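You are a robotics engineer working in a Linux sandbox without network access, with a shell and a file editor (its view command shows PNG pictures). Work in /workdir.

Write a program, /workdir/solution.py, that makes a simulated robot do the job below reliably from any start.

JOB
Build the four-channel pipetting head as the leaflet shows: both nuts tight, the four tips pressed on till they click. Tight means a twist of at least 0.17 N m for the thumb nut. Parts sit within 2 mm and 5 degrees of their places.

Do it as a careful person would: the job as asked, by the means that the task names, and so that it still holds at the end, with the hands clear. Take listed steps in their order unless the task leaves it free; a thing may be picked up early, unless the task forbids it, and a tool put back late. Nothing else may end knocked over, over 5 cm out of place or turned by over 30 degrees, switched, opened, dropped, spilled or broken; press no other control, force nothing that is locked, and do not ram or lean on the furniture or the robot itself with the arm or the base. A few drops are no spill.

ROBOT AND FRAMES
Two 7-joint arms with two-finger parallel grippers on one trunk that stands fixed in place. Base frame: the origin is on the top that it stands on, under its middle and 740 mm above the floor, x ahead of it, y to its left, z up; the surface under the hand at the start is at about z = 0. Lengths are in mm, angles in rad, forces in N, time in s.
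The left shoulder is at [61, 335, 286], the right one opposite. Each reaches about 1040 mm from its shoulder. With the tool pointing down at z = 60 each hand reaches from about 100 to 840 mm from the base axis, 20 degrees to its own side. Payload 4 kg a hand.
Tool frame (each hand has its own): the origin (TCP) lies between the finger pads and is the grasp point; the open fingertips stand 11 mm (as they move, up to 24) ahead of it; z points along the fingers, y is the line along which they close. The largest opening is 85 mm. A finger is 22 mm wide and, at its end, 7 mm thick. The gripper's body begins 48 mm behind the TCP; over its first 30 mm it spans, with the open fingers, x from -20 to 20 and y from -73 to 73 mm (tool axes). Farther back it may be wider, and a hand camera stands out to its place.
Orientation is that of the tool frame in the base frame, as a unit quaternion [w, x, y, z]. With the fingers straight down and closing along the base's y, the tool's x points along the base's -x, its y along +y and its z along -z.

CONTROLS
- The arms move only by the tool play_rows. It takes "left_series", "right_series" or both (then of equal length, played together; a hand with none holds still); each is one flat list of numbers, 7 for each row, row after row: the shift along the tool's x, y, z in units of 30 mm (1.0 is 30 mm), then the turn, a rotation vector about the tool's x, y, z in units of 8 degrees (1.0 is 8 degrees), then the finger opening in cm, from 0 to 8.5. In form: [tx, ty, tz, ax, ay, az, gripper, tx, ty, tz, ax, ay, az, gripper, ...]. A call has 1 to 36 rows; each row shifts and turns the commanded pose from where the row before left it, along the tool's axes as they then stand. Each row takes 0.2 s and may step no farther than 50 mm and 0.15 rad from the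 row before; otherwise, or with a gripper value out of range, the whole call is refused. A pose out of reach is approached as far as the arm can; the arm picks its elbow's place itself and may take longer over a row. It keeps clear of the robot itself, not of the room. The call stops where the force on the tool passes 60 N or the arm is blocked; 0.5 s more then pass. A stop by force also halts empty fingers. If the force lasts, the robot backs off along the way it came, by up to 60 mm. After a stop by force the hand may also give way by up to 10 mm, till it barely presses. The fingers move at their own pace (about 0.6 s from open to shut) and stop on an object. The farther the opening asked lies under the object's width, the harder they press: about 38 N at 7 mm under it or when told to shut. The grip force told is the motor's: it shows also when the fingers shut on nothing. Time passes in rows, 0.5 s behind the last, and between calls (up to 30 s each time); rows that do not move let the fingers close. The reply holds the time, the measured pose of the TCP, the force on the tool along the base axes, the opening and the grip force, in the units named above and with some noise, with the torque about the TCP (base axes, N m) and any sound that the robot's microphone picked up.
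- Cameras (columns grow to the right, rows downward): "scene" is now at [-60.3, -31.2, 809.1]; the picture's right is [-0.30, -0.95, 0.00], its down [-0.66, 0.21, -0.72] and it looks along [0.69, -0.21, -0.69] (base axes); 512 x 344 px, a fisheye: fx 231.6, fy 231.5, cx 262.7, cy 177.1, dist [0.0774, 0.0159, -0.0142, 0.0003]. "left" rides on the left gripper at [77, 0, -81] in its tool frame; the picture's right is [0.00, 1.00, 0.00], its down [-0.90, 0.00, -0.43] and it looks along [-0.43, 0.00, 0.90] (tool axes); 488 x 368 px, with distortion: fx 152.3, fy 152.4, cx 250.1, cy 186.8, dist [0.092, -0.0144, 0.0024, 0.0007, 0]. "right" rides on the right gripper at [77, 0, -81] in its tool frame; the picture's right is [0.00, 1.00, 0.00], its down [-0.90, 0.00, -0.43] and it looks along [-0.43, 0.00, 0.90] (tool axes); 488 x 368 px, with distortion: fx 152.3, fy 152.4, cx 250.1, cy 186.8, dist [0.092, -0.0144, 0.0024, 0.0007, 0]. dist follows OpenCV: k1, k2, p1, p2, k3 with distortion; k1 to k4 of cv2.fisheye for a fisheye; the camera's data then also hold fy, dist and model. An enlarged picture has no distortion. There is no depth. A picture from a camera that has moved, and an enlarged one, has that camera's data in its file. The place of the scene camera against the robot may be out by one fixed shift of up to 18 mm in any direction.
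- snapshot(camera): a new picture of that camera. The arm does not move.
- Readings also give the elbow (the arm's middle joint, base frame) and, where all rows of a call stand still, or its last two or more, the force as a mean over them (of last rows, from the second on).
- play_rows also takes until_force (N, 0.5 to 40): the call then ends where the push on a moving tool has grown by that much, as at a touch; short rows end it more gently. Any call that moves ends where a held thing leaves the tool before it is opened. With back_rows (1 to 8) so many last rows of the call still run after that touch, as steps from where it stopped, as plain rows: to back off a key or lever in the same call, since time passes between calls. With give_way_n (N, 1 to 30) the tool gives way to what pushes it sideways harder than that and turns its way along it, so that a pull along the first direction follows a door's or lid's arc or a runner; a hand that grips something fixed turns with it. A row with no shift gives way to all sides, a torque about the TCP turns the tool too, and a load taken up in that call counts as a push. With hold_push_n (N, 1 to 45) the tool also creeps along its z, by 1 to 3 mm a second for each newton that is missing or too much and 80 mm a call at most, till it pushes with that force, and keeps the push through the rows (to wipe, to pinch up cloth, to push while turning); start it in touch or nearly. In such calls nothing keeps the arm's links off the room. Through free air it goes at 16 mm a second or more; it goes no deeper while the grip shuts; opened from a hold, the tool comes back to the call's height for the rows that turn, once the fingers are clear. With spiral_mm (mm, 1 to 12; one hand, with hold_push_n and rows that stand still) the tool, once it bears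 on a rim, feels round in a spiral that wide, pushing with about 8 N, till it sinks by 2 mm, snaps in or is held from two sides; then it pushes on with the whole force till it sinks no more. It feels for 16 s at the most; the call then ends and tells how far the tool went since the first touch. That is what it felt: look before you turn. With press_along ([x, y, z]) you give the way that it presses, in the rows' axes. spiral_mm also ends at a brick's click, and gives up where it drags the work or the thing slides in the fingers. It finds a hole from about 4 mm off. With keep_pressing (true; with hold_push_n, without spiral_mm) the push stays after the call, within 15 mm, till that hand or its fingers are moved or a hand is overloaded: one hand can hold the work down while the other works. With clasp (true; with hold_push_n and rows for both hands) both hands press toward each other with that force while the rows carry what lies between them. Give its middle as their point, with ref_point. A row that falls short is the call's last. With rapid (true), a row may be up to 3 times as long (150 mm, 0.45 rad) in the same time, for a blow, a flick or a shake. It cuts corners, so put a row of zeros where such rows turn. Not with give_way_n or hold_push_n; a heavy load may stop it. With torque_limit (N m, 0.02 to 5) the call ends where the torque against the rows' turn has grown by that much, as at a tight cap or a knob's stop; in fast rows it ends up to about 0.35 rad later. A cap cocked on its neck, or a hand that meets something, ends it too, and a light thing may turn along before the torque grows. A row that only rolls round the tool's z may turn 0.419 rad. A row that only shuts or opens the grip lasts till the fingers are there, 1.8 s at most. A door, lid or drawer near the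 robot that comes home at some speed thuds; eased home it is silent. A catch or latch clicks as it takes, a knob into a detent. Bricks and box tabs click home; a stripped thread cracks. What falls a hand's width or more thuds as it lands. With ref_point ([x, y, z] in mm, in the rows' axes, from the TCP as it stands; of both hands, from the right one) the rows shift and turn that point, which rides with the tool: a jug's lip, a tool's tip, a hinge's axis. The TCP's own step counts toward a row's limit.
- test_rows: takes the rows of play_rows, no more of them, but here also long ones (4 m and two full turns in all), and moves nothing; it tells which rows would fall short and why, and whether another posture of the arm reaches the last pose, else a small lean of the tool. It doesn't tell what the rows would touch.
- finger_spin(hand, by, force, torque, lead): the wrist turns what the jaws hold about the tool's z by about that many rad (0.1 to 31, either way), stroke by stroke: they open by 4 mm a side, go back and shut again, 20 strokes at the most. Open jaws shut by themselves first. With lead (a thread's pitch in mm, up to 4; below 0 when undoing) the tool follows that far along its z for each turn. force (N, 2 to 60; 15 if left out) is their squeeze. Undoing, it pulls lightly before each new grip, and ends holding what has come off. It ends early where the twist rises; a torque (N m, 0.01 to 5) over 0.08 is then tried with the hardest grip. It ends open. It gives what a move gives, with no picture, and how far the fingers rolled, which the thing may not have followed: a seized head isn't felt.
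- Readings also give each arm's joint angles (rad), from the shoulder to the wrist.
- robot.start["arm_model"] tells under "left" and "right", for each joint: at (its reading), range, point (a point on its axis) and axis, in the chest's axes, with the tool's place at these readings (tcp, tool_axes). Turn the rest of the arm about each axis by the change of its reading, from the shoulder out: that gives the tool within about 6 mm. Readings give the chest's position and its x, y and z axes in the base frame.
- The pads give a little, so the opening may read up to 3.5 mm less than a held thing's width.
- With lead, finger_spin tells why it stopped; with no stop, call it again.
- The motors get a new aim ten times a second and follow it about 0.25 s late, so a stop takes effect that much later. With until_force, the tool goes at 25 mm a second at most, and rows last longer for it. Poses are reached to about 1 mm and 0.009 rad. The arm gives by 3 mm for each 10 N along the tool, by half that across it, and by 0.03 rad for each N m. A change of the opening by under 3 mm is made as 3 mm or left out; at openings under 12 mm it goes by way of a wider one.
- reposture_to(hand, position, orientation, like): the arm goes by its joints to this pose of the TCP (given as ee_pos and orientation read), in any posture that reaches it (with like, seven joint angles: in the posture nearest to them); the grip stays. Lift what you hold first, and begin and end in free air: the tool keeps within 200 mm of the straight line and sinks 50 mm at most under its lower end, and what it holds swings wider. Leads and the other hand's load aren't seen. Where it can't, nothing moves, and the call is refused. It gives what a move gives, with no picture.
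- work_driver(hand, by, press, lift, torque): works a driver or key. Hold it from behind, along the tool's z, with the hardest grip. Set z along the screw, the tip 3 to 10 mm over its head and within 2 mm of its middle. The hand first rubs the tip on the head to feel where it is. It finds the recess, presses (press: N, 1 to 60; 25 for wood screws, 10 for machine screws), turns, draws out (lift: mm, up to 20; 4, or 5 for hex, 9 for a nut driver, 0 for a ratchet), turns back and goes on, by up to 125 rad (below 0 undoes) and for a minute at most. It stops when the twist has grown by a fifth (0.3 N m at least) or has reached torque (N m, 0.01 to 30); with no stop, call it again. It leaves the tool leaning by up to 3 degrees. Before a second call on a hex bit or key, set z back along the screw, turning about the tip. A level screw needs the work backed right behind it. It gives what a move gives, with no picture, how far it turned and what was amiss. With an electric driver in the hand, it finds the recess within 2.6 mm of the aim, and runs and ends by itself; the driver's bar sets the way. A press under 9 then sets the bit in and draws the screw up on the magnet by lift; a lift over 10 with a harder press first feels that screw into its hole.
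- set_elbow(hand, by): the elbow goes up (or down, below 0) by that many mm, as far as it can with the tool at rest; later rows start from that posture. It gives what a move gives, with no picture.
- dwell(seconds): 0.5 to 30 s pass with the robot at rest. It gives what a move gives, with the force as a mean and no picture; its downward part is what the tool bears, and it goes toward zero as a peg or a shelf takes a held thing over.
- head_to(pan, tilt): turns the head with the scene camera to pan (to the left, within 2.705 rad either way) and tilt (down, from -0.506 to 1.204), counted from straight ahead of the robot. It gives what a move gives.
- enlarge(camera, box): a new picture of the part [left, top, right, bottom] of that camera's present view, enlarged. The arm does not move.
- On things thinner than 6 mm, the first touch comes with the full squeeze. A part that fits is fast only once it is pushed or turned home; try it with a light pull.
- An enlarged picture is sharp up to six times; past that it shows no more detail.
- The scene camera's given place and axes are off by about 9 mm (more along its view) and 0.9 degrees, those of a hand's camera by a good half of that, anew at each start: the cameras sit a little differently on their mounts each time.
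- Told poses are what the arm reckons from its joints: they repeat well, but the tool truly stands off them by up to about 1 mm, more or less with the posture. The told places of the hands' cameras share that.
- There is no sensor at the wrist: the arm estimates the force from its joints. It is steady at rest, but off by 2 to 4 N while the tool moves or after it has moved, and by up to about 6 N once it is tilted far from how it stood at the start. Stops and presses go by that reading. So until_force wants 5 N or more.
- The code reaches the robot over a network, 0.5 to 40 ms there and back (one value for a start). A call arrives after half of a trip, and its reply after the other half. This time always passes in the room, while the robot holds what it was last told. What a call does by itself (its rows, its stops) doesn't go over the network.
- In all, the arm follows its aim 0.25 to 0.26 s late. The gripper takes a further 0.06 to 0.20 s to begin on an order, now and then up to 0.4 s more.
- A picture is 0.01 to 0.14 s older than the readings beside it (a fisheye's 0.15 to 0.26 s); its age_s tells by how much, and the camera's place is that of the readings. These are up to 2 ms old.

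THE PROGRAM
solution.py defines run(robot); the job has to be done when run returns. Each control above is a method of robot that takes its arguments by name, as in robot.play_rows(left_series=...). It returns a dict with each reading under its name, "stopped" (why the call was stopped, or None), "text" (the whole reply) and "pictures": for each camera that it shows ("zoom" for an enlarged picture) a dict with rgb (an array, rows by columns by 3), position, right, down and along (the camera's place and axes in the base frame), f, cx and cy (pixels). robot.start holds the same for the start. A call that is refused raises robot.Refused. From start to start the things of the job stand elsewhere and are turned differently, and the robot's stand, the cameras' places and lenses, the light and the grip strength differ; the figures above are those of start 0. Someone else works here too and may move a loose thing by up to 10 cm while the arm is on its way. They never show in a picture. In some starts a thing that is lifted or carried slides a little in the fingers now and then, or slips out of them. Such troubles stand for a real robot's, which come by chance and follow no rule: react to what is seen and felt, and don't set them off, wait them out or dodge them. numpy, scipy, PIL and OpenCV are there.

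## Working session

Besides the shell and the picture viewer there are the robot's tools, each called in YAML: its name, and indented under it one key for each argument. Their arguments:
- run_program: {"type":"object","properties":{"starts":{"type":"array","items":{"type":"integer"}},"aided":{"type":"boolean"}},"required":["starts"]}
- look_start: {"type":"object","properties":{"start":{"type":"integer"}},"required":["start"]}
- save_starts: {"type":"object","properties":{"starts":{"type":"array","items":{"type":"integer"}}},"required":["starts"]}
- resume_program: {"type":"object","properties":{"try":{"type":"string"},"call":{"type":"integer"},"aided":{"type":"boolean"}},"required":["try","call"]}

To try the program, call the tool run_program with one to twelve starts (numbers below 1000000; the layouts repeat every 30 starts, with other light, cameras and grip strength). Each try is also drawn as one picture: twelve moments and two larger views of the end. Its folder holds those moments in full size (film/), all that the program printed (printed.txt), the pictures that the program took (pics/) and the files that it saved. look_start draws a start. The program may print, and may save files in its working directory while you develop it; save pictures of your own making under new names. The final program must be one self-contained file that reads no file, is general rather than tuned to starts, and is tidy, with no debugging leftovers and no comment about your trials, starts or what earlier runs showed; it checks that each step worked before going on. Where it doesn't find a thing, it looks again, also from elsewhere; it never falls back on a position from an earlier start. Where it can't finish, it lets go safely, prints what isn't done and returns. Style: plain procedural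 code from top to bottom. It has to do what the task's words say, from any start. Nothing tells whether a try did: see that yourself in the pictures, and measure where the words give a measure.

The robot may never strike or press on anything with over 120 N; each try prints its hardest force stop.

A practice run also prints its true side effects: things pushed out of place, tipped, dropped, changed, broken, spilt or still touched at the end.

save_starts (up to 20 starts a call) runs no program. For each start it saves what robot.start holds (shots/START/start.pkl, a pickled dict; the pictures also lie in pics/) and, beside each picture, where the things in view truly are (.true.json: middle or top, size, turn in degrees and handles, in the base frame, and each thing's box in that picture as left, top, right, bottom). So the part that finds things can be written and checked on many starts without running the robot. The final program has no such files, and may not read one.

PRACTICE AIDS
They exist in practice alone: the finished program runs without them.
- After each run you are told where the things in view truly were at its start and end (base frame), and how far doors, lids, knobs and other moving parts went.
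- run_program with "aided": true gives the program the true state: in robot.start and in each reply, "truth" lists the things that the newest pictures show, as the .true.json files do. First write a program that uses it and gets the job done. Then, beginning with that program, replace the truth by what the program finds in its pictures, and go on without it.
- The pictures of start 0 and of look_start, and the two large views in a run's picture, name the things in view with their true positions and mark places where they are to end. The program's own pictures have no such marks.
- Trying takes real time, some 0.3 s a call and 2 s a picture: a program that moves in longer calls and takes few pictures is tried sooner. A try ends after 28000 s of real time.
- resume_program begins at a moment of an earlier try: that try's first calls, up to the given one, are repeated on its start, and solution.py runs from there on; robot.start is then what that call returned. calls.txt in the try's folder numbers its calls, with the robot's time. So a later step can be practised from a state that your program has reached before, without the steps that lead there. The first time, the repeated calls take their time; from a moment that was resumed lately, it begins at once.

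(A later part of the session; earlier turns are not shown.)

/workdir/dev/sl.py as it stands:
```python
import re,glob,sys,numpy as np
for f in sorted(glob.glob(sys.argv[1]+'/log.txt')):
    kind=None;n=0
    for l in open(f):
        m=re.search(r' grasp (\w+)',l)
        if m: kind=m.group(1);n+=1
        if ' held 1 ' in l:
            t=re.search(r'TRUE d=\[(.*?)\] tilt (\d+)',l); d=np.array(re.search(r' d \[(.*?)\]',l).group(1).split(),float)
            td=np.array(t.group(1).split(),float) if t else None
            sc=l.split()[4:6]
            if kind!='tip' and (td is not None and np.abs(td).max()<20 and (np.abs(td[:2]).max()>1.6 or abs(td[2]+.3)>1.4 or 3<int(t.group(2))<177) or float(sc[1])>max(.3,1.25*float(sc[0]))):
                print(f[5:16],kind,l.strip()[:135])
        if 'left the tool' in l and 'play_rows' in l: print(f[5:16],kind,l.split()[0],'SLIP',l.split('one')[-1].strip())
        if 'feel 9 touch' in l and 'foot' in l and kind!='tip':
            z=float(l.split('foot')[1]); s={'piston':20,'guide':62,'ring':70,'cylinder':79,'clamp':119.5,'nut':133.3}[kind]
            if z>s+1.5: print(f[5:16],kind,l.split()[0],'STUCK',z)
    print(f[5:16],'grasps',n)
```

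run_program:
  starts: [120,124,126,127,129,131,138,139]

```text
start 120: the program ran to its end; ended at 1259 s after 615 calls; force stops 0; side effects: none; picture: runs/033_start120/film.png
truly, at the start (base frame, mm): piston middle [291.0, 253.0, 46.0], turned 83.0 degrees; seal ring middle [282.0, 45.0, 8.0], turned -56.0 degrees; cylinder middle [255.0, -422.0, 32.0], turned -51.0 degrees; piston middle [286.0, 211.0, 46.0], turned 83.0 degrees; seal ring middle [447.0, -59.0, 5.0], turned 108.0 degrees; cylinder middle [418.0, -157.0, 32.0], turned -79.0 degrees; piston middle [281.0, 169.0, 46.0], turned 83.0 degrees; seal ring middle [161.0, 266.0, 5.0], turned 165.0 degrees; cylinder middle [228.0, -55.0, 32.0], turned -164.0 degrees; piston middle [276.0, 128.0, 46.0], turned 83.0 degrees; seal ring middle [484.0, 47.0, 5.0], turned -108.0 degrees; cylinder middle [456.0, -173.0, 32.0], turned -114.0 degrees; guide plate middle [469.0, 223.0, 18.0], turned -128.0 degrees; clamp plate middle [516.0, 186.0, 18.0], turned -128.0 degrees; pipette tip middle [341.0, -235.0, 54.0], turned 95.0 degrees; pipette tip middle [345.0, -277.0, 54.0], turned 95.0 degrees
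truly, at the end (base frame, mm): piston middle [330.0, -85.0, 62.0], turned 79.0 degrees; seal ring middle [330.0, -85.0, 75.0], turned -144.0 degrees; cylinder middle [330.0, -85.0, 111.0], turned -107.0 degrees; piston middle [330.0, -58.0, 62.0], turned 79.0 degrees; seal ring middle [330.0, -4.0, 75.0], turned 108.0 degrees; cylinder middle [331.0, -4.0, 111.0], turned -111.0 degrees; piston middle [330.0, -4.0, 62.0], turned 90.0 degrees; seal ring middle [330.0, -59.0, 75.0], turned -115.0 degrees; cylinder middle [330.0, -31.0, 111.0], turned 163.0 degrees; piston middle [330.0, -31.0, 62.0], turned 90.0 degrees; seal ring middle [330.0, -32.0, 75.0], turned -107.0 degrees; cylinder middle [330.0, -58.0, 111.0], turned -115.0 degrees; guide plate middle [330.0, -45.0, 66.0], turned 90.0 degrees; clamp plate middle [330.0, -45.0, 124.0], turned 90.0 degrees; pipette tip middle [330.0, -86.0, 170.0], turned 34.0 degrees; pipette tip middle [331.0, -4.0, 169.0], turned 81.0 degrees
The pipetting head is built.

start 124: the program ran to its end; ended at 1311 s after 656 calls; force stops 0; side effects: none; picture: runs/033_start124/film.png
truly, at the start (base frame, mm): piston middle [308.0, 256.0, 46.0], turned 83.0 degrees; seal ring middle [373.0, 3.0, 5.0], turned 32.0 degrees; cylinder middle [375.0, -352.0, 8.0], turned -84.0 degrees; piston middle [303.0, 214.0, 46.0], turned 83.0 degrees; seal ring middle [194.0, -60.0, 5.0], turned 101.0 degrees; cylinder middle [408.0, -98.0, 32.0], turned 58.0 degrees; piston middle [298.0, 173.0, 46.0], turned 83.0 degrees; cylinder middle [199.0, -298.0, 32.0], turned 100.0 degrees; piston middle [293.0, 131.0, 46.0], turned 83.0 degrees; seal ring middle [261.0, 363.0, 5.0], turned -33.0 degrees; cylinder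 middle [378.0, -306.0, 32.0], turned 28.0 degrees; guide plate middle [406.0, 196.0, 18.0], turned -97.0 degrees; clamp plate middle [465.0, 189.0, 18.0], turned -97.0 degrees; pipette tip middle [304.0, -214.0, 54.0], turned 95.0 degrees; pipette tip middle [308.0, -256.0, 54.0], turned 95.0 degrees; pipette tip middle [311.0, -298.0, 54.0], turned 95.0 degrees
truly, at the end (base frame, mm): piston middle [280.0, -4.0, 62.0], turned 91.0 degrees; seal ring middle [280.0, -31.0, 75.0], turned 31.0 degrees; cylinder middle [280.0, -86.0, 111.0], turned -163.0 degrees; piston middle [280.0, -58.0, 62.0], turned 78.0 degrees; seal ring middle [280.0, -5.0, 75.0], turned 157.0 degrees; cylinder middle [281.0, -5.0, 111.0], turned 57.0 degrees; piston middle [280.0, -31.0, 62.0], turned 101.0 degrees; seal ring middle [280.0, -58.0, 75.0], turned 13.0 degrees; cylinder middle [280.0, -58.0, 111.0], turned 10.0 degrees; piston middle [280.0, -85.0, 62.0], turned 78.0 degrees; seal ring middle [280.0, -85.0, 75.0], turned -21.0 degrees; cylinder middle [280.0, -31.0, 111.0], turned 85.0 degrees; guide plate middle [280.0, -45.0, 66.0], turned -90.0 degrees; clamp plate middle [280.0, -45.0, 124.0], turned -90.0 degrees; pipette tip middle [280.0, -86.0, 170.0], turned 34.0 degrees; pipette tip middle [280.0, -32.0, 170.0], turned 91.0 degrees
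The pipetting head is built.

start 126: the program ran to its end; ended at 1604 s after 791 calls; force stops 0; side effects: none; picture: runs/033_start126/film.png
truly, at the start (base frame, mm): piston middle [240.0, 170.0, 46.0], turned 91.0 degrees; seal ring middle [70.0, 66.0, 5.0], turned -53.0 degrees; cylinder middle [341.0, -311.0, 32.0], turned -121.0 degrees; piston middle [241.0, 128.0, 46.0], turned 91.0 degrees; seal ring middle [256.0, 281.0, 5.0], turned -117.0 degrees; cylinder middle [109.0, -445.0, 32.0], turned -68.0 degrees; piston middle [242.0, 86.0, 46.0], turned 91.0 degrees; seal ring middle [139.0, -229.0, 5.0], turned -101.0 degrees; cylinder middle [115.0, -93.0, 32.0], turned -107.0 degrees; piston middle [243.0, 44.0, 46.0], turned 91.0 degrees; seal ring middle [100.0, -142.0, 5.0], turned -60.0 degrees; cylinder middle [200.0, -526.0, 32.0], turned 34.0 degrees; guide plate middle [334.0, 82.0, 18.0], turned -99.0 degrees; clamp plate middle [393.0, 73.0, 18.0], turned -99.0 degrees; pipette tip middle [248.0, -315.0, 54.0], turned 106.0 degrees; pipette tip middle [260.0, -355.0, 54.0], turned 106.0 degrees
truly, at the end (base frame, mm): piston middle [230.0, -132.0, 62.0], turned 113.0 degrees; seal ring middle [230.0, -158.0, 75.0], turned 6.0 degrees; cylinder middle [230.0, -104.0, 111.0], turned -54.0 degrees; piston middle [230.0, -158.0, 62.0], turned 90.0 degrees; seal ring middle [231.0, -104.0, 75.0], turned -71.0 degrees; cylinder middle [230.0, -158.0, 111.0], turned 90.0 degrees; piston middle [230.0, -105.0, 62.0], turned 90.0 degrees; seal ring middle [230.0, -185.0, 75.0], turned -77.0 degrees; cylinder middle [230.0, -131.0, 111.0], turned -163.0 degrees; piston middle [230.0, -186.0, 62.0], turned 161.0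 degrees; seal ring middle [230.0, -132.0, 75.0], turned -59.0 degrees; cylinder middle [230.0, -186.0, 111.0], turned 145.0 degrees; guide plate middle [230.0, -145.0, 66.0], turned -90.0 degrees; clamp plate middle [230.0, -145.0, 124.0], turned -90.0 degrees; pipette tip middle [230.0, -186.0, 170.0], turned 56.0 degrees; pipette tip middle [230.0, -158.0, 170.0], turned 58.0 degrees
Trying again: the left hand did not get to [ 230. -187.  123.] (stopped in row 6 (left hand): the held thing left the tool; the commanded pose is now the measured one).
The pipetting head is built.

start 127: the program ran to its end; ended at 1330 s after 658 calls; force stops 0; side effects: none; picture: runs/033_start127/film.png
truly, at the start (base frame, mm): cylinder middle [331.0, -212.0, 32.0], turned 43.0 degrees; piston middle [163.0, 45.0, 46.0], turned 78.0 degrees; seal ring middle [376.0, -38.0, 5.0], turned 83.0 degrees; cylinder middle [373.0, -212.0, 32.0], turned -128.0 degrees; cylinder middle [282.0, -104.0, 32.0], turned 147.0 degrees; seal ring middle [322.0, -143.0, 5.0], turned 130.0 degrees; cylinder middle [375.0, -328.0, 32.0], turned -80.0 degrees; guide plate middle [304.0, 87.0, 18.0], turned -55.0 degrees; clamp plate middle [354.0, 121.0, 18.0], turned -55.0 degrees; pipette tip middle [272.0, -356.0, 54.0], turned 77.0 degrees; pipette tip middle [262.0, -396.0, 54.0], turned 77.0 degrees; pipette tip middle [252.0, -437.0, 54.0], turned 77.0 degrees; pipette tip middle [242.0, -478.0, 54.0], turned 77.0 degrees; thumb nut middle [329.0, -47.0, 7.0], turned 70.0 degrees; thumb nut middle [332.0, -319.0, 7.0], turned 78.0 degrees; leaflet middle [519.0, -268.0, 133.0], turned -86.0 degrees
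truly, at the end (base frame, mm): seal ring middle [230.0, -132.0, 75.0], turned -57.0 degrees; cylinder middle [230.0, -131.0, 111.0], turned -24.0 degrees; seal ring middle [230.0, -104.0, 75.0], turned 129.0 degrees; cylinder middle [230.0, -159.0, 111.0], turned -127.0 degrees; seal ring middle [230.0, -186.0, 75.0], turned -152.0 degrees; cylinder middle [230.0, -105.0, 111.0], turned 57.0 degrees; seal ring middle [230.0, -159.0, 75.0], turned -170.0 degrees; cylinder middle [230.0, -185.0, 111.0], turned 21.0 degrees; guide plate middle [230.0, -145.0, 66.0], turned -90.0 degrees; clamp plate middle [230.0, -145.0, 124.0], turned -90.0 degrees; pipette tip middle [230.0, -185.0, 170.0], turned 11.0 degrees; pipette tip middle [230.0, -159.0, 170.0], turned 43.0 degrees; pipette tip middle [230.0, -131.0, 170.0], turned 58.0 degrees; pipette tip middle [230.0, -104.0, 170.0], turned 77.0 degrees; thumb nut middle [230.0, -67.0, 134.0], turned 53.0 degrees; thumb nut middle [230.0, -223.0, 134.0], turned 116.0 degrees
Trying again: the fingers did not get round the seal ring.
Trying again: the left hand has no free way to [ 120. -234.   70.].
Trying again: the seal ring cannot be put there as it is held.
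Trying again: the left hand has no free way to [333. 144. 380.].
The pipetting head is built.

start 129: the program ran to its end; ended at 1217 s after 601 calls; force stops 0; side effects: none; picture: runs/033_start129/film.png
truly, at the start (base frame, mm): piston middle [221.0, 163.0, 46.0], turned 93.0 degrees; seal ring middle [379.0, -71.0, 5.0], turned -163.0 degrees; cylinder middle [382.0, -354.0, 32.0], turned -24.0 degrees; piston middle [224.0, 121.0, 46.0], turned 93.0 degrees; cylinder middle [411.0, -166.0, 32.0], turned 120.0 degrees; piston middle [226.0, 79.0, 46.0], turned 93.0 degrees; seal ring middle [197.0, -48.0, 5.0], turned 14.0 degrees; cylinder middle [345.0, -162.0, 32.0], turned 2.0 degrees; piston middle [228.0, 37.0, 46.0], turned 93.0 degrees; seal ring middle [360.0, -112.0, 5.0], turned -154.0 degrees; cylinder middle [205.0, -273.0, 32.0], turned 166.0 degrees; guide plate middle [459.0, 73.0, 18.0], turned -89.0 degrees; clamp plate middle [519.0, 74.0, 18.0], turned -89.0 degrees; pipette tip middle [289.0, -326.0, 54.0], turned 98.0 degrees; pipette tip middle [294.0, -368.0, 54.0], turned 98.0 degrees; pipette tip middle [300.0, -410.0, 54.0], turned 98.0 degrees
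truly, at the end (base frame, mm): seal ring middle [281.0, -132.0, 75.0], turned -164.0 degrees; cylinder middle [280.0, -185.0, 111.0], turned 66.0 degrees; seal ring middle [280.0, -158.0, 75.0], turned -164.0 degrees; cylinder middle [281.0, -132.0, 111.0], turned 121.0 degrees; seal ring middle [280.0, -186.0, 75.0], turned -8.0 degrees; cylinder middle [281.0, -105.0, 111.0], turned -91.0 degrees; seal ring middle [280.0, -105.0, 75.0], turned 92.0 degrees; cylinder middle [280.0, -158.0, 111.0], turned 167.0 degrees; guide plate middle [280.0, -145.0, 66.0], turned -90.0 degrees; clamp plate middle [280.0, -145.0, 124.0], turned -90.0 degrees; pipette tip middle [280.0, -185.0, 170.0], turned 46.0 degrees; pipette tip middle [280.0, -158.0, 170.0], turned 66.0 degrees; pipette tip middle [281.0, -132.0, 170.0], turned 67.0 degrees; pipette tip middle [281.0, -105.0, 170.0], turned -92.0 degrees; thumb nut middle [280.0, -223.0, 134.0], turned -37.0 degrees; thumb nut middle [280.0, -67.0, 134.0], turned 131.0 degrees
The pipetting head is built.

start 131: the program ran to its end; ended at 1205 s after 586 calls; force stops 0; side effects: none; picture: runs/033_start131/film.png
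truly, at the start (base frame, mm): piston middle [274.0, 310.0, 46.0], turned 91.0 degrees; seal ring middle [382.0, -19.0, 5.0], turned -88.0 degrees; cylinder middle [454.0, -98.0, 32.0], turned 29.0 degrees; piston middle [274.0, 268.0, 46.0], turned 91.0 degrees; seal ring middle [587.0, 148.0, 5.0], turned 99.0 degrees; cylinder middle [461.0, 38.0, 32.0], turned 147.0 degrees; piston middle [275.0, 226.0, 46.0], turned 91.0 degrees; seal ring middle [400.0, 62.0, 5.0], turned -168.0 degrees; cylinder middle [218.0, -195.0, 44.0], turned -57.0 degrees; piston middle [275.0, 184.0, 46.0], turned 91.0 degrees; seal ring middle [387.0, -82.0, 5.0], turned 13.0 degrees; cylinder middle [424.0, -55.0, 32.0], turned 165.0 degrees; guide plate middle [370.0, 206.0, 18.0], turned -79.0 degrees; clamp plate middle [429.0, 217.0, 18.0], turned -79.0 degrees; pipette tip middle [259.0, -202.0, 54.0], turned 102.0 degrees; pipette tip middle [267.0, -244.0, 54.0], turned 102.0 degrees
truly, at the end (base frame, mm): piston middle [280.0, -8.0, 62.0], turned 90.0 degrees; seal ring middle [280.0, 18.0, 75.0], turned -134.0 degrees; cylinder middle [280.0, -9.0, 111.0], turned 29.0 degrees; piston middle [280.0, 46.0, 62.0], turned 90.0 degrees; seal ring middle [280.0, -36.0, 75.0], turned 65.0 degrees; cylinder middle [280.0, -36.0, 111.0], turned 147.0 degrees; piston middle [280.0, 19.0, 62.0], turned 101.0 degrees; seal ring middle [280.0, 45.0, 75.0], turned -169.0 degrees; cylinder middle [280.0, 45.0, 111.0], turned -147.0 degrees; piston middle [280.0, -36.0, 62.0], turned 91.0 degrees; seal ring middle [280.0, -8.0, 75.0], turned 58.0 degrees; cylinder middle [280.0, 18.0, 111.0], turned 165.0 degrees; guide plate middle [280.0, 5.0, 66.0], turned -90.0 degrees;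 clamp plate middle [280.0, 5.0, 124.0], turned -90.0 degrees; pipette tip middle [280.0, 18.0, 170.0], turned 91.0 degrees; pipette tip middle [280.0, -9.0, 170.0], turned 98.0 degrees
The pipetting head is built.

start 138: the program ran to its end; ended at 1331 s after 697 calls; force stops 0; side effects: none; picture: runs/033_start138/film.png
truly, at the start (base frame, mm): piston middle [267.0, 259.0, 46.0], turned 102.0 degrees; seal ring middle [437.0, 43.0, 5.0], turned 93.0 degrees; cylinder middle [477.0, -169.0, 32.0], turned 114.0 degrees; piston middle [276.0, 218.0, 46.0], turned 102.0 degrees; seal ring middle [448.0, 12.0, 5.0], turned 89.0 degrees; cylinder middle [430.0, -54.0, 32.0], turned -127.0 degrees; piston middle [285.0, 176.0, 46.0], turned 102.0 degrees; seal ring middle [191.0, -26.0, 5.0], turned -128.0 degrees; cylinder middle [263.0, -7.0, 32.0], turned -152.0 degrees; piston middle [294.0, 135.0, 46.0], turned 102.0 degrees; seal ring middle [278.0, 349.0, 5.0], turned 65.0 degrees; cylinder middle [256.0, -173.0, 32.0], turned 157.0 degrees; guide plate middle [452.0, 207.0, 18.0], turned -88.0 degrees; clamp plate middle [511.0, 209.0, 18.0], turned -88.0 degrees; pipette tip middle [433.0, -264.0, 54.0], turned 82.0 degrees; pipette tip middle [427.0, -305.0, 54.0], turned 82.0 degrees
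truly, at the end (base frame, mm): piston middle [330.0, -31.0, 62.0], turned 101.0 degrees; seal ring middle [330.0, -85.0, 75.0], turned 93.0 degrees; cylinder middle [330.0, -58.0, 111.0], turned 159.0 degrees; piston middle [330.0, -4.0, 62.0], turned 101.0 degrees; seal ring middle [330.0, -4.0, 75.0], turned 90.0 degrees; cylinder middle [330.0, -4.0, 111.0], turned -94.0 degrees; piston middle [330.0, -58.0, 62.0], turned 101.0 degrees; seal ring middle [330.0, -58.0, 75.0], turned 164.0 degrees; cylinder middle [330.0, -31.0, 111.0], turned -96.0 degrees; piston middle [330.0, -85.0, 62.0], turned 100.0 degrees; seal ring middle [330.0, -32.0, 75.0], turned 76.0 degrees; cylinder middle [330.0, -85.0, 111.0], turned 72.0 degrees; guide plate middle [330.0, -45.0, 66.0], turned -90.0 degrees; clamp plate middle [330.0, -45.0, 124.0], turned -90.0 degrees; pipette tip middle [330.0, -31.0, 170.0], turned 90.0 degrees; pipette tip middle [330.0, -3.0, 170.0], turned 89.0 degrees
Trying again: the left hand did not get to [330. -46. 175.] (stopped in row 8 (left hand): the held thing left the tool; the commanded pose is now the measured one).
The pipetting head is built.

start 139: the program ran to its end; ended at 1214 s after 584 calls; force stops 0; side effects: none; picture: runs/033_start139/film.png
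truly, at the start (base frame, mm): piston middle [260.0, 327.0, 46.0], turned 99.0 degrees; seal ring middle [377.0, 34.0, 5.0], turned -144.0 degrees; cylinder middle [181.0, -264.0, 32.0], turned -103.0 degrees; piston middle [266.0, 286.0, 46.0], turned 99.0 degrees; seal ring middle [329.0, 267.0, 5.0], turned 83.0 degrees; cylinder middle [309.0, 29.0, 40.0], turned -43.0 degrees; piston middle [273.0, 244.0, 46.0], turned 99.0 degrees; seal ring middle [221.0, 65.0, 5.0], turned -37.0 degrees; cylinder middle [403.0, -10.0, 32.0], turned -9.0 degrees; piston middle [280.0, 203.0, 46.0], turned 99.0 degrees; seal ring middle [525.0, 208.0, 5.0], turned 80.0 degrees; cylinder middle [423.0, -210.0, 32.0], turned 146.0 degrees; guide plate middle [380.0, 245.0, 18.0], turned -90.0 degrees; clamp plate middle [440.0, 245.0, 18.0], turned -90.0 degrees; pipette tip middle [321.0, -223.0, 54.0], turned 77.0 degrees; pipette tip middle [312.0, -264.0, 54.0], turned 77.0 degrees
truly, at the end (base frame, mm): piston middle [280.0, -8.0, 62.0], turned 101.0 degrees; seal ring middle [280.0, -8.0, 75.0], turned -178.0 degrees; cylinder middle [280.0, -9.0, 111.0], turned 167.0 degrees; piston middle [280.0, 19.0, 62.0], turned 101.0 degrees; seal ring middle [280.0, 19.0, 75.0], turned 173.0 degrees; cylinder middle [280.0, -35.0, 111.0], turned -133.0 degrees; piston middle [280.0, 46.0, 62.0], turned 101.0 degrees; seal ring middle [280.0, -35.0, 75.0], turned -117.0 degrees; cylinder middle [280.0, 46.0, 111.0], turned -9.0 degrees; piston middle [280.0, -35.0, 62.0], turned 101.0 degrees; seal ring middle [280.0, 46.0, 75.0], turned -20.0 degrees; cylinder middle [280.0, 19.0, 111.0], turned 146.0 degrees; guide plate middle [280.0, 5.0, 66.0], turned -90.0 degrees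; clamp plate middle [280.0, 5.0, 124.0], turned -90.0 degrees; pipette tip middle [280.0, 46.0, 170.0], turned 79.0 degrees; pipette tip middle [280.0, 19.0, 170.0], turned 79.0 degrees
The pipetting head is built.
```

```bash
cd /workdir; grep -n -B16 -A22 'did not get round' runs/033_start127/log.txt | cut -c1-300; echo ....; grep -n -B12 -A12 '333. 144' runs/033_start127/log.txt | cut -c1-260
```

```text
31- 253.9 c169 seat piston 0.32 [-0.16  0.06  0.16]  015_seat.jpg real 617
32- 261.0 c176 locate guide left 0.78 [304.78  86.89  14.  ] tilt 0.00 moved [1.13 1.37 0.  ]  016_loc.jpg
33- 261.0 c177 grasp guide left hold [ 0.   0.  22.4] lean -0.00 tilt 0.00 roll -0.18 strain 0.64
34- 265.4 c180   feel 9  off [-0.38  0.61  0.5 ] F [-0.7, 1.2, -0.4] 
35- 273.6 c186   held 1 0.49 0.50 d [-0.02 -0.07  0.34] dlean 0.000 open 29.9  017_held.jpg
36- 281.8 c188   feel 9  off [0.13 0.37 2.4 ] F [-2.5, 3.3, 7.0] foot 61.9
37- 286.1 c191 seat guide 0.32 [ 0.43  0.56 -0.2 ]  018_seat.jpg real 683
38- 293.5 c198 locate ring left 0.72 [377.32 -37.72   0.  ] tilt 0.00 moved [ 0.9  -0.18  0.  ]  019_loc.jpg
39- 293.5 c199 grasp ring left hold [ 0.   0.  25.5] lean -0.00 tilt 0.00 roll -1.50 strain 0.00
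40- 298.0 c202   feel 9  off [0.08 0.22 0.1 ] F [0.4, 2.8, 0.1] 
41- 305.3 c208   held 1 0.59 0.59 d [0.01 0.03 0.01] dlean 0.000 open 15.2  020_held.jpg
42- 311.1 c210   feel 9  off [ 0.39 -0.16  2.5 ] F [-0.4, 3.7, 6.4] foot 70.0
43- 315.2 c213 seat ring 0.25 [-0.2   0.3   0.07]  021_seat.jpg real 736
44- 320.2 c220 locate ring left 0.69 [ 322.21 -143.02    0.  ] tilt 0.00 moved [-0.79  0.21  0.  ]  022_loc.jpg
45- 320.2 c221 grasp ring left hold [ 0.   0.  25.5] lean -0.00 tilt 0.00 roll -0.11 strain 0.00
46- 325.1 c224   feel 9  off [-0.01  0.52  0.  ] F [-0.2, 2.5, -1.0] 
47: 330.3 c227 PRINT Trying again: the fingers did not get round the seal ring.
48- 334.4 c230     reposture_to left 336.7 [ 0.72 -0.19  0.08  1.06  0.06  0.99 -0.03] [440.3, 71.6, 810.4]
49- 336.7 c245 update scene 0.3 masked gone [] missing [] 023_upd.jpg 0s
50- 336.7 c245     new ring [376.93 -92.2    0.  ] tilt 0.00 
51- 347.6 c250     test_rows left hand would fall short: row 9, 10, 11, 12, 13, 14, 15, 16 (row 9: the arm would meet the other arm; short by 7.0 mm and 0.0 rad; another posture of the arm reaches the last pose)
52- 347.6 c251     test_rows left hand would fall short: row 21 (row 21: the arm would meet the other arm; short by 6.0 mm and 0.0 rad; another posture of the arm reaches the last pose)
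53- 347.6 c252     test_rows left hand would fall short: row 24, 25, 26, 27 (row 24: the arm would meet the other arm; short by 6.0 mm and 0.0 rad; another posture of the arm reaches the last pose)
54- 347.6 c252 PRINT Trying again: the left hand has no free way to [ 120. -234.   70.].
55- 364.4 c260 locate ring left 0.61 [ 120.03 -234.64    0.  ] tilt 0.00 moved [-0.3  -0.18  0.  ]  024_loc.jpg
56- 364.4 c261 grasp ring left hold [-4.   0.  25.5] lean -0.00 tilt 0.00 roll 2.24 strain 0.54
57- 371.4 c264   feel 9  off [ 1.24 -0.59 -0.3 ] F [-2.3, 2.5, -0.6] 
58- 374.6 c266 PRINT Trying again: the seal ring cannot be put there as it is held.
59- 418.8 c268   feel 15  off [ 0.44 -0.69  0.7 ] F [-0.7, 3.8, -0.3] foot 66.0
60- 421.9 c270   feel 15  off [   0.94   -0.29 -247.4 ] F [0.6, 2.1, -0.7] foot 107.4
61- 421.9 c270 PRINT Trying again: the left hand has no free way to [333. 144. 380.].
62- 435.9 c278   held 1 0.62 0.65 d [ 0.02  0.08 -0.37] dlean 0.000 open 15.6  025_held.jpg
63- 439.0 c280   feel 8  off [-1.62  1.15  0.6 ] F [-1.1, 2.2, 1.1] foot -0.1
64- 442.9 c283 seat ring 0.74 [ 0.32 -0.1   0.28]  026_seat.jpg real 1006
65- 442.9 c283 set_down ring [476.82 182.75   0.  ] 0.00
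66- 447.8 c286     reposture_to left 450.1 [ 0.74 -0.19  0.09  1.07  0.07  0.98 -0.04] [439.7, 70.7, 810.3]
67- 465.9 c298 locate ring right 0.77 [ 95.97 207.56   0.  ] tilt 0.00 moved [1.7  2.71 0.  ]  027_loc.jpg
68- 465.9 c299 grasp ring right hold [ 0.   0.  25.5] lean -0.00 tilt 0.00 roll -1.70 strain 0.00
69- 470.3 c302   feel 9  off [ 2.53 -0.86 -0.5 ] F [0.5, 0.0, 0.5] 
....
49- 336.7 c245 update scene 0.3 masked gone [] missing [] 023_upd.jpg 0s
50- 336.7 c245     new ring [376.93 -92.2    0.  ] tilt 0.00 
51- 347.6 c250     test_rows left hand would fall short: row 9, 10, 11, 12, 13, 14, 15, 16 (row 9: the arm would meet the other arm; short by 7.0 mm and 0.0 rad; another posture of the arm reaches the last pose)
52- 347.6 c251     test_rows left hand would fall short: row 21 (row 21: the arm would meet the other arm; short by 6.0 mm and 0.0 rad; another posture of the arm reaches the last pose)
53- 347.6 c252     test_rows left hand would fall short: row 24, 25, 26, 27 (row 24: the arm would meet the other arm; short by 6.0 mm and 0.0 rad; another posture of the arm reaches the last pose)
54- 347.6 c252 PRINT Trying again: the left hand has no free way to [ 120. -234.   70.].
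55- 364.4 c260 locate ring left 0.61 [ 120.03 -234.64    0.  ] tilt 0.00 moved [-0.3  -0.18  0.  ]  024_loc.jpg
56- 364.4 c261 grasp ring left hold [-4.   0.  25.5] lean -0.00 tilt 0.00 roll 2.24 strain 0.54
57- 371.4 c264   feel 9  off [ 1.24 -0.59 -0.3 ] F [-2.3, 2.5, -0.6] 
58- 374.6 c266 PRINT Trying again: the seal ring cannot be put there as it is held.
59- 418.8 c268   feel 15  off [ 0.44 -0.69  0.7 ] F [-0.7, 3.8, -0.3] foot 66.0
60- 421.9 c270   feel 15  off [   0.94   -0.29 -247.4 ] F [0.6, 2.1, -0.7] foot 107.4
61: 421.9 c270 PRINT Trying again: the left hand has no free way to [333. 144. 380.].
62- 435.9 c278   held 1 0.62 0.65 d [ 0.02  0.08 -0.37] dlean 0.000 open 15.6  025_held.jpg
63- 439.0 c280   feel 8  off [-1.62  1.15  0.6 ] F [-1.1, 2.2, 1.1] foot -0.1
64- 442.9 c283 seat ring 0.74 [ 0.32 -0.1   0.28]  026_seat.jpg real 1006
65- 442.9 c283 set_down ring [476.82 182.75   0.  ] 0.00
66- 447.8 c286     reposture_to left 450.1 [ 0.74 -0.19  0.09  1.07  0.07  0.98 -0.04] [439.7, 70.7, 810.3]
67- 465.9 c298 locate ring right 0.77 [ 95.97 207.56   0.  ] tilt 0.00 moved [1.7  2.71 0.  ]  027_loc.jpg
68- 465.9 c299 grasp ring right hold [ 0.   0.  25.5] lean -0.00 tilt 0.00 roll -1.70 strain 0.00
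69- 470.3 c302   feel 9  off [ 2.53 -0.86 -0.5 ] F [0.5, 0.0, 0.5] 
70- 482.7 c309   held 1 0.68 0.69 d [ 0.03  0.05 -0.1 ] dlean 0.000 open 15.6  028_held.jpg
71- 488.7 c311   feel 9 touch off [ 1.05 -0.15  2.4 ] F [0.4, -0.2, 1.7] foot 69.9
72- 492.6 c314 seat ring 0.39 [ 0.03 -0.75  0.16]  029_seat.jpg real 1106
73- 497.1 c317     reposture_to right 499.4 [-0.09 -0.19  0.    1.06  0.    0.99  0.  ] [518.1, -371.6, 810.1]
```

```bash
cd /workdir && tail -52 runs/033_start120/log.txt | grep -vE 'reposture' | cut -c1-180; for d in runs/033*; do echo "== $d"; grep -E 'tightened|  tip |leaning' $d/log.txt | sed 's/ *\]/]/' | awk '{ if ($3=="tightened") printf "nut %s ", $NF; else if ($3=="tip") printf "%s ", $NF; else printf "| " }'; grep -E 'heard' $d/log.txt | sed 's/.*heard/heard/' | cut -c1-24 | sort | uniq -c | tr '\n' ';'; echo; done; python3 dev/sl.py 'runs/033*' | cut -c1-200
```

```text
 898.3 c495 seat nut 0.63 [-0.82 -0.15 -0.28]  054_seat.jpg real 1773
 902.7 c498   feel 9  off [-0.41 -0.15 -0.5 ] F [-0.9, -2.1, 0.2] 
 904.4 c500     finger_spin right 969.0 [ 1.28  0.35  0.81  2.08 -0.34  0.85 -1.68] [330.2, -122.6, 157.8] fingers rolled: 16.005 strokes: 6
 976.1 c502     finger_spin right 1040.1 [ 1.41  0.43  1.02  2.08 -0.47  0.9  -1.97] [330.4, -123.1, 154.7] fingers rolled: 16.005 strokes: 6
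1047.8 c504     finger_spin stopped: the twist at the wrist rose to the torque asked for
1047.8 c504     finger_spin right 1078.8 [ 1.24  0.36  0.77  2.09 -0.35  0.84 -0.84] [330.0, -122.4, 153.2] fingers rolled: 6.126 strokes: 4
1084.5 c506     finger_spin stopped: the twist at the wrist rose to the torque asked for
1084.5 c506     finger_spin right 1096.2 [ 0.86  0.3   0.27  2.08 -0.13  0.78  0.74] [330.2, -122.6, 152.3] fingers rolled: 0.157 strokes: 2
1102.4 c510 tightened [ 331.21 -122.85  127.57] 
1108.2 c517 locate tip right 0.61 [ 344.86 -277.35   12.  ] tilt 0.00 moved [-0.62 -0.83  0.  ]  055_loc.jpg
1108.2 c518 grasp tip right hold [ 0.   0.  37.7] lean -0.00 tilt 0.00 roll 1.68 strain 0.84
1114.2 c521   feel 9  off [-0.16  0.05  0.2 ] F [-2.1, -2.3, -1.0] 
1122.2 c527   held 1 0.43 0.48 d [-0.09  0.01 15.96] dlean 0.000 open 12.8  056_held.jpg
1125.7 c529   feel 9  off [0.3  0.36 4.  ] F [-3.0, -3.4, 7.2] foot 133.2
1125.7 c529   feel 12  off [0.3  0.36 4.  ] F [-3.0, -3.4, 7.2] foot 133.2
1125.7 c530     play_rows stopped: None heard: snap
1128.3 c530   feel 22  off [ 0.8   0.36 10.9 ] F [-4.1, -5.9, 21.1] foot 126.1
1132.3 c533 seat tip 0.72 [0.04 0.45 0.03]  057_seat.jpg real 2218
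1141.0 c540 locate tip right 0.62 [ 352.66 -360.86   12.  ] tilt 0.00 moved [ 1.64 -0.09  0.  ]  058_loc.jpg
1141.0 c541 grasp tip right hold [ 0.   0.  37.7] lean -0.00 tilt 0.00 roll 1.77 strain 0.81
1147.0 c544   feel 9  off [-0.36 -0.04  1.  ] F [0.1, -1.8, -1.1] 
1155.6 c550   held 1 0.40 0.41 d [-0.   -0.23  0.28] dlean 0.000 open 11.6  059_held.jpg
1159.1 c552   feel 9  off [0.11 0.83 4.8 ] F [-2.0, -3.4, 9.0] foot 134.0
1159.1 c552   feel 12  off [0.11 0.83 4.8 ] F [-2.0, -3.4, 9.0] foot 134.0
1159.1 c553     play_rows stopped: stopped in row 10 (right hand): the force on the tool changed by as much as was asked; the commanded pose now lies on the row's line, as far alon
1162.0 c553   feel 22 touch off [-0.19  0.63 13.5 ] F [-1.5, -2.5, -0.1] foot 128.7
1165.6 c556 seat tip 0.64 [ 0.05  0.48 -0.  ]  060_seat.jpg real 2280
1173.8 c563 locate tip right 0.65 [ 348.67 -319.17   12.  ] tilt 0.00 moved [-1.6  -0.26  0.  ]  061_loc.jpg
1173.8 c564 grasp tip right hold [ 0.   0.  37.7] lean -0.00 tilt 0.00 roll 1.83 strain 0.84
1179.8 c567   feel 9  off [0.03 0.27 0.7 ] F [-3.0, -2.3, -0.7] 
1187.8 c573   held 1 0.37 0.40 d [-0.14 -0.17 14.67] dlean 0.000 open 12.8  062_held.jpg
1191.3 c575   feel 9  off [-0.48 -0.11  3.4 ] F [-0.8, -2.6, 6.5] foot 132.6
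1191.3 c576     play_rows stopped: None heard: snap
1193.9 c576   feel 22  off [ 0.32  0.19 10.2 ] F [-4.5, -4.0, 21.0] foot 125.4
1198.0 c579 seat tip 0.65 [-0.31  0.77  0.12]  063_seat.jpg real 2374
1216.6 c590 locate tip left 0.55 [ 339.93 -234.63   12.  ] tilt 0.00 moved [-0.2   1.19  0.  ]  064_loc.jpg
1216.6 c591 grasp tip left hold [ 0.   0.  37.7] lean -0.00 tilt 0.00 roll 0.62 strain 0.15
1222.6 c594   feel 9  off [ 0.17 -0.37  0.5 ] F [0.0, 0.8, 1.1] 
1231.5 c600   held 1 0.30 0.32 d [ 0.01  0.02 15.96] dlean 0.000 open 11.2  065_held.jpg
1235.0 c602   feel 9  off [ 0.43 -0.58  4.2 ] F [-0.3, 0.9, 8.2] foot 133.4
1235.0 c602   feel 12  off [ 0.43 -0.58  4.2 ] F [-0.3, 0.9, 8.2] foot 133.4
1235.0 c603     play_rows stopped: None heard: snap
1237.5 c603   feel 22  off [ 0.53 -0.48 12.5 ] F [-3.2, 6.4, 23.8] foot 127.7
1241.8 c606 seat tip 0.45 [-0.59  0.47 -0.03]  066_seat.jpg real 2495
1249.9 c612   tip 0.61 [ 0.86  0.52 -0.03] tilt 0.4 
1249.9 c612   tip 0.62 [ 0.53  0.48 -0.03] tilt 0.2 
1249.9 c612   tip 0.62 [ 0.62  0.61 -0.03] tilt 0.1 
1249.9 c612   tip 0.60 [-0.03  0.07  0.44] tilt 0.7 
1249.9 c612 leaning 0 left 067_tips.jpg
1249.9 c612 PRINT The pipetting head is built.
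== runs/033_start120
nut 128.] nut 127.57] 0.4 0.2 0.1 0.7 |       4 heard: snap;
== runs/033_start124
nut 127.57] nut 127.14] 0.0 1.3 0.3 1.9 | 0.1 1.1 0.3 0.5 |       4 heard: snap;
== runs/033_start126
nut 128.86] nut 128.] 0.3 0.3 0.4 4.0 | 0.2 0.4 0.3 0.3 |       4 heard: snap;      1 heard: thud;      1 heard: thud', 'stopped i;
== runs/033_start127
nut 128.43] nut 129.29] 0.1 0.2 0.1 0.2 |       4 heard: snap;
== runs/033_start129
nut 129.29] nut 128.43] 2.7 0.2 0.2 0.2 | 0.6 0.3 0.4 0.3 |       4 heard: snap;
== runs/033_start131
nut 126.29] nut 127.14] 1.5 0.4 0.2 0.2 |       4 heard: snap;
== runs/033_start138
nut 128.43] nut 127.57] 0.9 0.7 0.3 3.4 | 0.9 0.6 0.2 0.1 |       4 heard: snap;
== runs/033_start139
nut 127.57] nut 128.] 0.1 0.1 0.1 0.1 |       4 heard: snap;
033_start12 grasps 21
033_start12 piston 163.5 c98   held 1 0.18 0.34 d [0.03 0.11 8.14] dlean 0.000 open 7.9  005_held.jpg
033_start12 clamp 656.3 c452   held 1 0.28 0.63 d [-0.03 -0.26  3.96] dlean 0.000 open 29.9  051_held.jpg
033_start12 grasps 22
033_start12 piston 430.3 SLIP heard: thud
033_start12 grasps 23
033_start12 grasps 22
033_start12 grasps 20
033_start13 grasps 20
033_start13 guide 292.4 STUCK 106.9
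033_start13 guide 292.4 SLIP 
033_start13 guide 362.7 STUCK 117.7
033_start13 guide 373.3 STUCK 78.4
033_start13 guide 380.6 STUCK 123.9
033_start13 guide 386.7 STUCK 119.0
033_start13 nut 715.6 STUCK 140.2
033_start13 grasps 22
033_start13 piston 231.9 STUCK 22.2
033_start13 grasps 20
```

```bash
cd /workdir && awk '$1>272 && $1<420' runs/033_start138/log.txt | grep -v reposture | cut -c1-230; echo; awk '$1>150 && $1<520' runs/033_start126/log.txt | grep -vE 'reposture|feel 9  off' | cut -c1-200
```

```text
 274.7 c182 locate guide left 0.84 [451.45 207.33  14.  ] tilt 0.00 moved [-1.14 -2.19  0.  ]  016_loc.jpg
 274.7 c183 grasp guide left hold [ 0.   0.  22.4] lean -0.00 tilt 0.00 roll -1.24 strain 0.25
 278.8 c186   feel 9  off [ 1.15 -0.13 -0.4 ] F [0.8, -0.9, 1.0] 
 286.9 c192   held 1 0.69 0.66 d [0.02 0.08 0.6 ] dlean 0.000 open 30.0  017_held.jpg
 292.4 c194   feel 9 touch off [-0.13 -0.18 47.41] F [0.7, -1.3, 1.7] foot 106.9
 292.4 c195     play_rows stopped: stopped in row 8 (left hand): the held thing left the tool; the commanded pose is now the measured one
 294.8 c195   MOVEFAIL left at [330.6 -45.7 175.5] goal [330.1  -45.8  174.59] [-0.01  0.    0.  ] [ 0.9   0.5  -0.07  1.65  0.04  1.    0.59] ["left joints allow a turn about the tool's z of: [3.491, -4.712]", 'stopped in row 8 (
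 294.8 c195 PRINT Trying again: the left hand did not get to [330. -46. 175.] (stopped in row 8 (left hand): the held thing left the tool; the commanded pose is now the measured one).
 301.5 c214 update scene 0.3 masked gone [] missing ['guide'] 018_upd.jpg 5s
 316.4 c218 seat guide 0.61 [0.03 0.05 0.22]  019_seat.jpg real 722
 316.4 c218   plan guide [330.11 -44.72  62.  ] ('right', np.float64(1.1), False) 0s
 321.6 c225 locate guide right 0.60 [330.06 -45.15  61.45] tilt 0.05 moved [-0.23 -0.46 -0.55]  020_loc.jpg
 321.6 c225   plan guide [330.06 -45.15  61.45] ('right', np.float64(1.1), False) 0s
 321.6 c226 grasp guide right hold [ 0.   0.  24.2] lean 0.00 tilt 0.05 roll 0.69 strain 0.12
 325.8 c229   feel 9  off [-0.12 -0.1   0.57] F [-0.8, 0.6, 0.2] 
 334.5 c235   held 1 0.60 0.59 d [-0.03  0.02 -0.06] dlean 0.000 open 30.0  021_held.jpg
 337.6 c237   feel 8  off [0.05 0.44 0.5 ] F [0.0, 0.9, 1.9] foot -0.2
 341.2 c240 seat guide 0.66 [-0.31  0.03 -0.04]  022_seat.jpg real 771
 341.2 c240 set_down guide [105.45 131.06   0.18] 0.00
 345.6 c247 locate guide right 0.69 [105.41 130.9    0.  ] tilt 0.00 moved [-0.02 -0.14 -0.18]  023_loc.jpg
 345.6 c248 grasp guide right hold [ 0.   0.  24.2] lean -0.00 tilt 0.00 roll 0.53 strain 0.01
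 349.7 c251   feel 9  off [ 0.29 -0.    0.4 ] F [-1.1, 0.8, -0.1] 
 358.0 c257   held 1 0.59 0.59 d [-0.   -0.03  1.28] dlean 0.000 open 30.0  024_held.jpg
 362.7 c259   feel 9 touch off [-0.08 -0.28 58.2 ] F [-1.0, -1.5, 1.0] foot 117.7
 366.0 c264   held 1 0.55 0.57 d [ 0.14 -0.08  0.81] dlean 0.027 open 30.0  025_held.jpg
 373.3 c266   feel 9 touch off [-0.08 -0.68 18.9 ] F [-1.1, 0.1, -3.7] foot 78.4
 380.6 c269   feel 9 touch off [-0.19  0.35 64.4 ] F [-0.8, -1.8, -0.2] foot 123.9
 386.7 c272   feel 9 touch off [ 0.38  0.02 59.5 ] F [-1.5, 0.7, 0.5] foot 119.0
 390.0 c277   held 1 0.58 0.58 d [-0.48 -0.13  0.59] dlean 0.014 open 30.0  026_held.jpg
 398.4 c279   feel 9 touch off [ 0.58 -0.61  2.1 ] F [2.1, -2.2, 3.2] foot 61.6
 402.4 c282 seat guide 0.52 [-0.46 -0.23 -0.25]  027_seat.jpg real 912
 408.0 c289 locate ring right 0.77 [447.92  11.45   0.  ] tilt 0.00 moved [-0.77 -0.95  0.  ]  028_loc.jpg
 408.0 c290 grasp ring right hold [ 0.   0.  25.5] lean -0.00 tilt 0.00 roll 1.05 strain 0.00
 412.4 c293   feel 9  off [-0.32  0.25  0.  ] F [-0.6, 1.2, 1.6] 
 418.8 c299   held 1 0.72 0.72 d [ 0.01  0.03 -0.28] dlean 0.000 open 16.0  029_held.jpg

 155.1 c88 update left 0.45  gone [] missing ['cylinder'] 004_upd.jpg 2s
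 159.9 c91 update left 0.45  gone [] missing ['cylinder'] 005_upd.jpg 1s
 159.9 c91     new cylinder [ 109.82 -444.14    0.  ] tilt 0.00 
 179.5 c100 update right 0.45  gone [] missing ['cylinder'] 006_upd.jpg 3s
 188.9 c103 update right 0.45  gone [] missing ['cylinder'] 007_upd.jpg 2s
 195.3 c106 update right 0.45  gone [] missing ['cylinder'] 008_upd.jpg 1s
 199.4 c109 update right 0.45  gone [] missing ['cylinder'] 009_upd.jpg 1s
 207.2 c112 update right 0.45  gone [] missing ['cylinder'] 010_upd.jpg 4s
 214.9 c115 update right 0.45  gone [] missing ['cylinder'] 011_upd.jpg 4s
 226.3 c118 update right 0.45  gone [] missing ['cylinder'] 012_upd.jpg 3s
 239.5 c122 update right 0.45  gone [] missing ['cylinder'] 013_upd.jpg 3s
 248.1 c125 update right 0.45  gone [] missing ['cylinder'] 014_upd.jpg 7s
 260.4 c128 update right 0.45  gone [] missing ['cylinder'] 015_upd.jpg 3s
 268.7 c131 update right 0.45  gone [] missing ['cylinder'] 016_upd.jpg 2s
 278.0 c134 update right 0.45  gone [] missing ['cylinder'] 017_upd.jpg 2s
 283.9 c137 update right 0.45  gone [] missing ['cylinder'] 018_upd.jpg 4s
 296.8 c141 update right 0.45  gone [] missing [] 019_upd.jpg 3s
 296.8 c141     new cylinder [ 199.21 -525.91   -0.  ] tilt 0.00 
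 319.3 c154 locate piston left 0.62 [242.06  86.     4.  ] tilt 0.00 moved [0.66 1.39 0.  ]  020_loc.jpg
 319.3 c155 grasp piston left hold [ 0.   0.  82.2] lean -0.00 tilt 0.00 roll -0.42 strain 0.35
 331.2 c164   held 1 0.38 0.37 d [-0.01  0.07 -0.07] dlean 0.000 open 8.2  021_held.jpg
 339.9 c169 seat piston 0.59 [0.03 0.08 0.06]  022_seat.jpg real 698
 355.1 c179 locate piston right 0.55 [240.57 168.42   4.  ] tilt 0.00 moved [-0.07 -2.31  0.  ]  023_loc.jpg
 355.1 c180 grasp piston right hold [ 0.   0.  82.2] lean -0.00 tilt 0.00 roll -0.02 strain 0.00
 367.7 c189   held 1 0.50 0.50 d [-0.01 -0.02 -0.08] dlean 0.000 open 8.2  024_held.jpg
 376.4 c194 seat piston 0.55 [ 0.19 -0.82 -0.01]  025_seat.jpg real 753
 382.4 c201 locate piston right 0.57 [241.29 126.14   4.  ] tilt 0.00 moved [-0.36 -0.3   0.  ]  026_loc.jpg
 382.4 c202 grasp piston right hold [ 0.   0.  82.2] lean -0.00 tilt 0.00 roll 0.40 strain 0.00
 394.7 c211   held 1 0.46 0.46 d [0.01 0.   0.8 ] dlean 0.000 open 8.2  027_held.jpg
 403.6 c216 seat piston 0.53 [-0.02 -0.34  0.01]  028_seat.jpg real 798
 417.5 c226 locate piston left 0.53 [242.95  43.86   4.  ] tilt 0.00 moved [-0.58  0.14  0.  ]  029_loc.jpg
 417.5 c227 grasp piston left hold [ 0.   0.  82.2] lean -0.00 tilt 0.00 roll 0.64 strain 0.19
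 430.3 c236   held 1 0.40 0.43 d [-0.01  0.17 -0.2 ] dlean 0.000 open 8.2  030_held.jpg
 430.3 c237     play_rows stopped: stopped in row 6 (left hand): the held thing left the tool; the commanded pose is now the measured one heard: thud
 431.8 c237   MOVEFAIL left at [ 230.4 -186.9  147.1] goal [ 230.24 -186.77  122.8 ] [ 0. -0. -0.] [ 0.94  0.77 -0.57  1.37  0.43  1.13 -0.  ] ["left joints allow a turn about the tool's z of: [3.491,
 431.8 c237 PRINT Trying again: the left hand did not get to [ 230. -187.  123.] (stopped in row 6 (left hand): the held thing left the tool; the commanded pose is now the measured one).
 439.5 c256 update scene 0.3 masked gone [('ring', array([ 139.36, -230.61,    0.  ]))] missing [] 031_upd.jpg 8s
 439.5 c256     new ring [ 101.35 -248.42    0.  ] tilt 0.00 
 439.5 c256     new piston [ 162.15 -155.51    7.83] tilt 1.62 
 439.5 c256   plan piston [ 162.15 -155.51    7.83] ('left', np.float64(4.5), False) 2s
 460.5 c263 locate piston left 0.50 [ 163.74 -155.95    9.04] tilt 1.63 moved [ 1.49 -0.24  0.61]  032_loc.jpg
 460.5 c263   plan piston [ 163.74 -155.95    9.04] ('left', np.float64(3.9), False) 1s
 460.5 c264 grasp piston left hold [66.    0.   22.25] lean 1.57 tilt 0.06 roll 2.13 strain 0.43
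 478.9 c274   held 1 0.28 0.28 d [-0.05  0.13 -0.16] dlean 0.000 open 7.4  033_held.jpg
 482.0 c276   feel 8  off [ 0.49 -0.52  0.7 ] F [-0.4, -0.4, 0.4] foot 8.2
 485.8 c279 seat piston 0.27 [ 2.06  1.1  -0.16]  034_seat.jpg real 951
 485.8 c279 set_down ring [ 102.84 -248.66    0.  ] 0.00
 492.2 c297 update scene 0.3 masked gone [] missing [] 035_upd.jpg 5s
 492.2 c297     new piston [481.44 239.76   7.83] tilt 1.62 
 492.2 c297   plan piston [481.44 239.76   7.83] ('left', np.float64(5.6), False) 0s
 510.1 c305 locate piston left 0.51 [482.9  239.28   7.64] tilt 1.61 moved [ 3.58 -0.37  0.04]  036_loc.jpg
 510.1 c305   plan piston [482.9  239.28   7.64] ('left', np.float64(5.1), False) 0s
 510.1 c306 grasp piston left hold [-50.25  -0.    55.04] lean -1.05 tilt 0.56 roll 0.60 strain 0.00
```

```bash
cd /workdir && grep -nE 'DROP nut|nut' runs/030_start74/log.txt | grep -vE 'update .* missing' | tail -42 | cut -c1-210
```

```text
168: 894.4 c683 locate nut right 0.66 [412.89 -68.43   0.  ] tilt 0.00 moved [-4.21  2.63  0.  ]  064_loc.jpg
169: 894.4 c684 grasp nut right hold [ 0.    0.   24.74] lean -0.00 tilt 0.00 roll 0.93 strain 0.16
171: 905.2 c692 DROP nut [306.38 -27.33 181.3 ]
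176: 916.0 c713     new nut [476.01 -95.74   5.75] tilt 0.50 
177: 926.7 c720 locate nut right 0.46 [ 412.92 -286.79    0.  ] tilt 0.00 moved [-0.79 -0.68  0.  ]  066_loc.jpg
178: 926.7 c721 grasp nut right hold [ 0.    0.   24.74] lean -0.00 tilt 0.00 roll -0.32 strain 0.68
182: 949.0 c735 seat nut 0.70 [-0.51 -0.59 -0.22]  068_seat.jpg real 1788
190:1157.7 c750   plan nut [476.01 -95.74   5.75] ('left', np.float64(3.9), False) 4s
192:1183.0 c763 locate nut left 0.65 [ 470.66 -104.56   12.  ] tilt 1.55 moved [ 2.99 -2.93  0.22]  069_loc.jpg
193:1183.0 c763   plan nut [ 470.66 -104.56   12.  ] ('right', np.float64(6.1), False) 7s
195:1212.3 c777 locate nut right 0.48 [ 469.28 -104.34   12.1 ] tilt 1.58 moved [-1.34  0.17 -0.06]  070_loc.jpg
196:1212.3 c777   plan nut [ 469.28 -104.34   12.1 ] ('right', np.float64(4.9), False) 3s
197:1212.3 c778 grasp nut right hold [-2.    0.   21.75] lean -1.57 tilt 0.39 roll -0.68 strain 0.00
200:1225.8 c787 DROP nut [ 407.3  -101.06   38.5 ]
206:1250.2 c816     new nut [333.49 -94.95   0.  ] tilt 0.00 
207:1257.8 c823 locate nut left 0.27 [341.55 -90.23   6.03] tilt 0.53 moved [4.54 4.73 5.08]  075_loc.jpg
208:1257.8 c823 PRINT Trying again: the thumb nut is not where it was.
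261:1502.8 c986     new nut [337.4  -94.64   5.75] tilt 0.50 
262:1502.8 c986   plan nut [337.4  -94.64   5.75] ('right', np.float64(2.5), False) 8s
263:1517.3 c993 locate nut right 0.26 [339.78 -91.59   5.56] tilt 0.48 moved [ 1.65  5.52 -0.13]  107_loc.jpg
264:1517.3 c993   plan nut [339.78 -91.59   5.56] ('right', np.float64(2.7), False) 2s
265:1517.3 c994 grasp nut right hold [ 6.46  0.   26.81] lean 0.80 tilt 0.32 roll -0.43 strain 0.00
267:1530.2 c1000 PRINT Trying again: the fingers did not get round the thumb nut.
271:1546.6 c1022     new nut [334.81 -92.29   0.  ] tilt 0.00 
272:1555.4 c1029 locate nut left 0.25 [347.15 -88.46  12.18] tilt 0.53 moved [ 8.79  3.62 11.2 ]  110_loc.jpg
273:1555.4 c1029 PRINT Trying again: the thumb nut is not where it was.
328:1827.7 c1206     new nut [337.57 -91.67   5.75] tilt 0.50 
329:1827.7 c1206   plan nut [337.57 -91.67   5.75] ('right', np.float64(2.5), False) 10s
330:1846.0 c1213 locate nut right 0.00 [334.6  -98.81   0.57] tilt 1.02 moved [-6.78 -4.99 -7.69]  142_loc.jpg
331:1846.0 c1213 PRINT Trying again: the thumb nut is not where it was.
425:2249.4 c1462 PRINT Stopped: a thumb nut could not be found. Not done: thumb nut, tip, tip, tip, tip
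```

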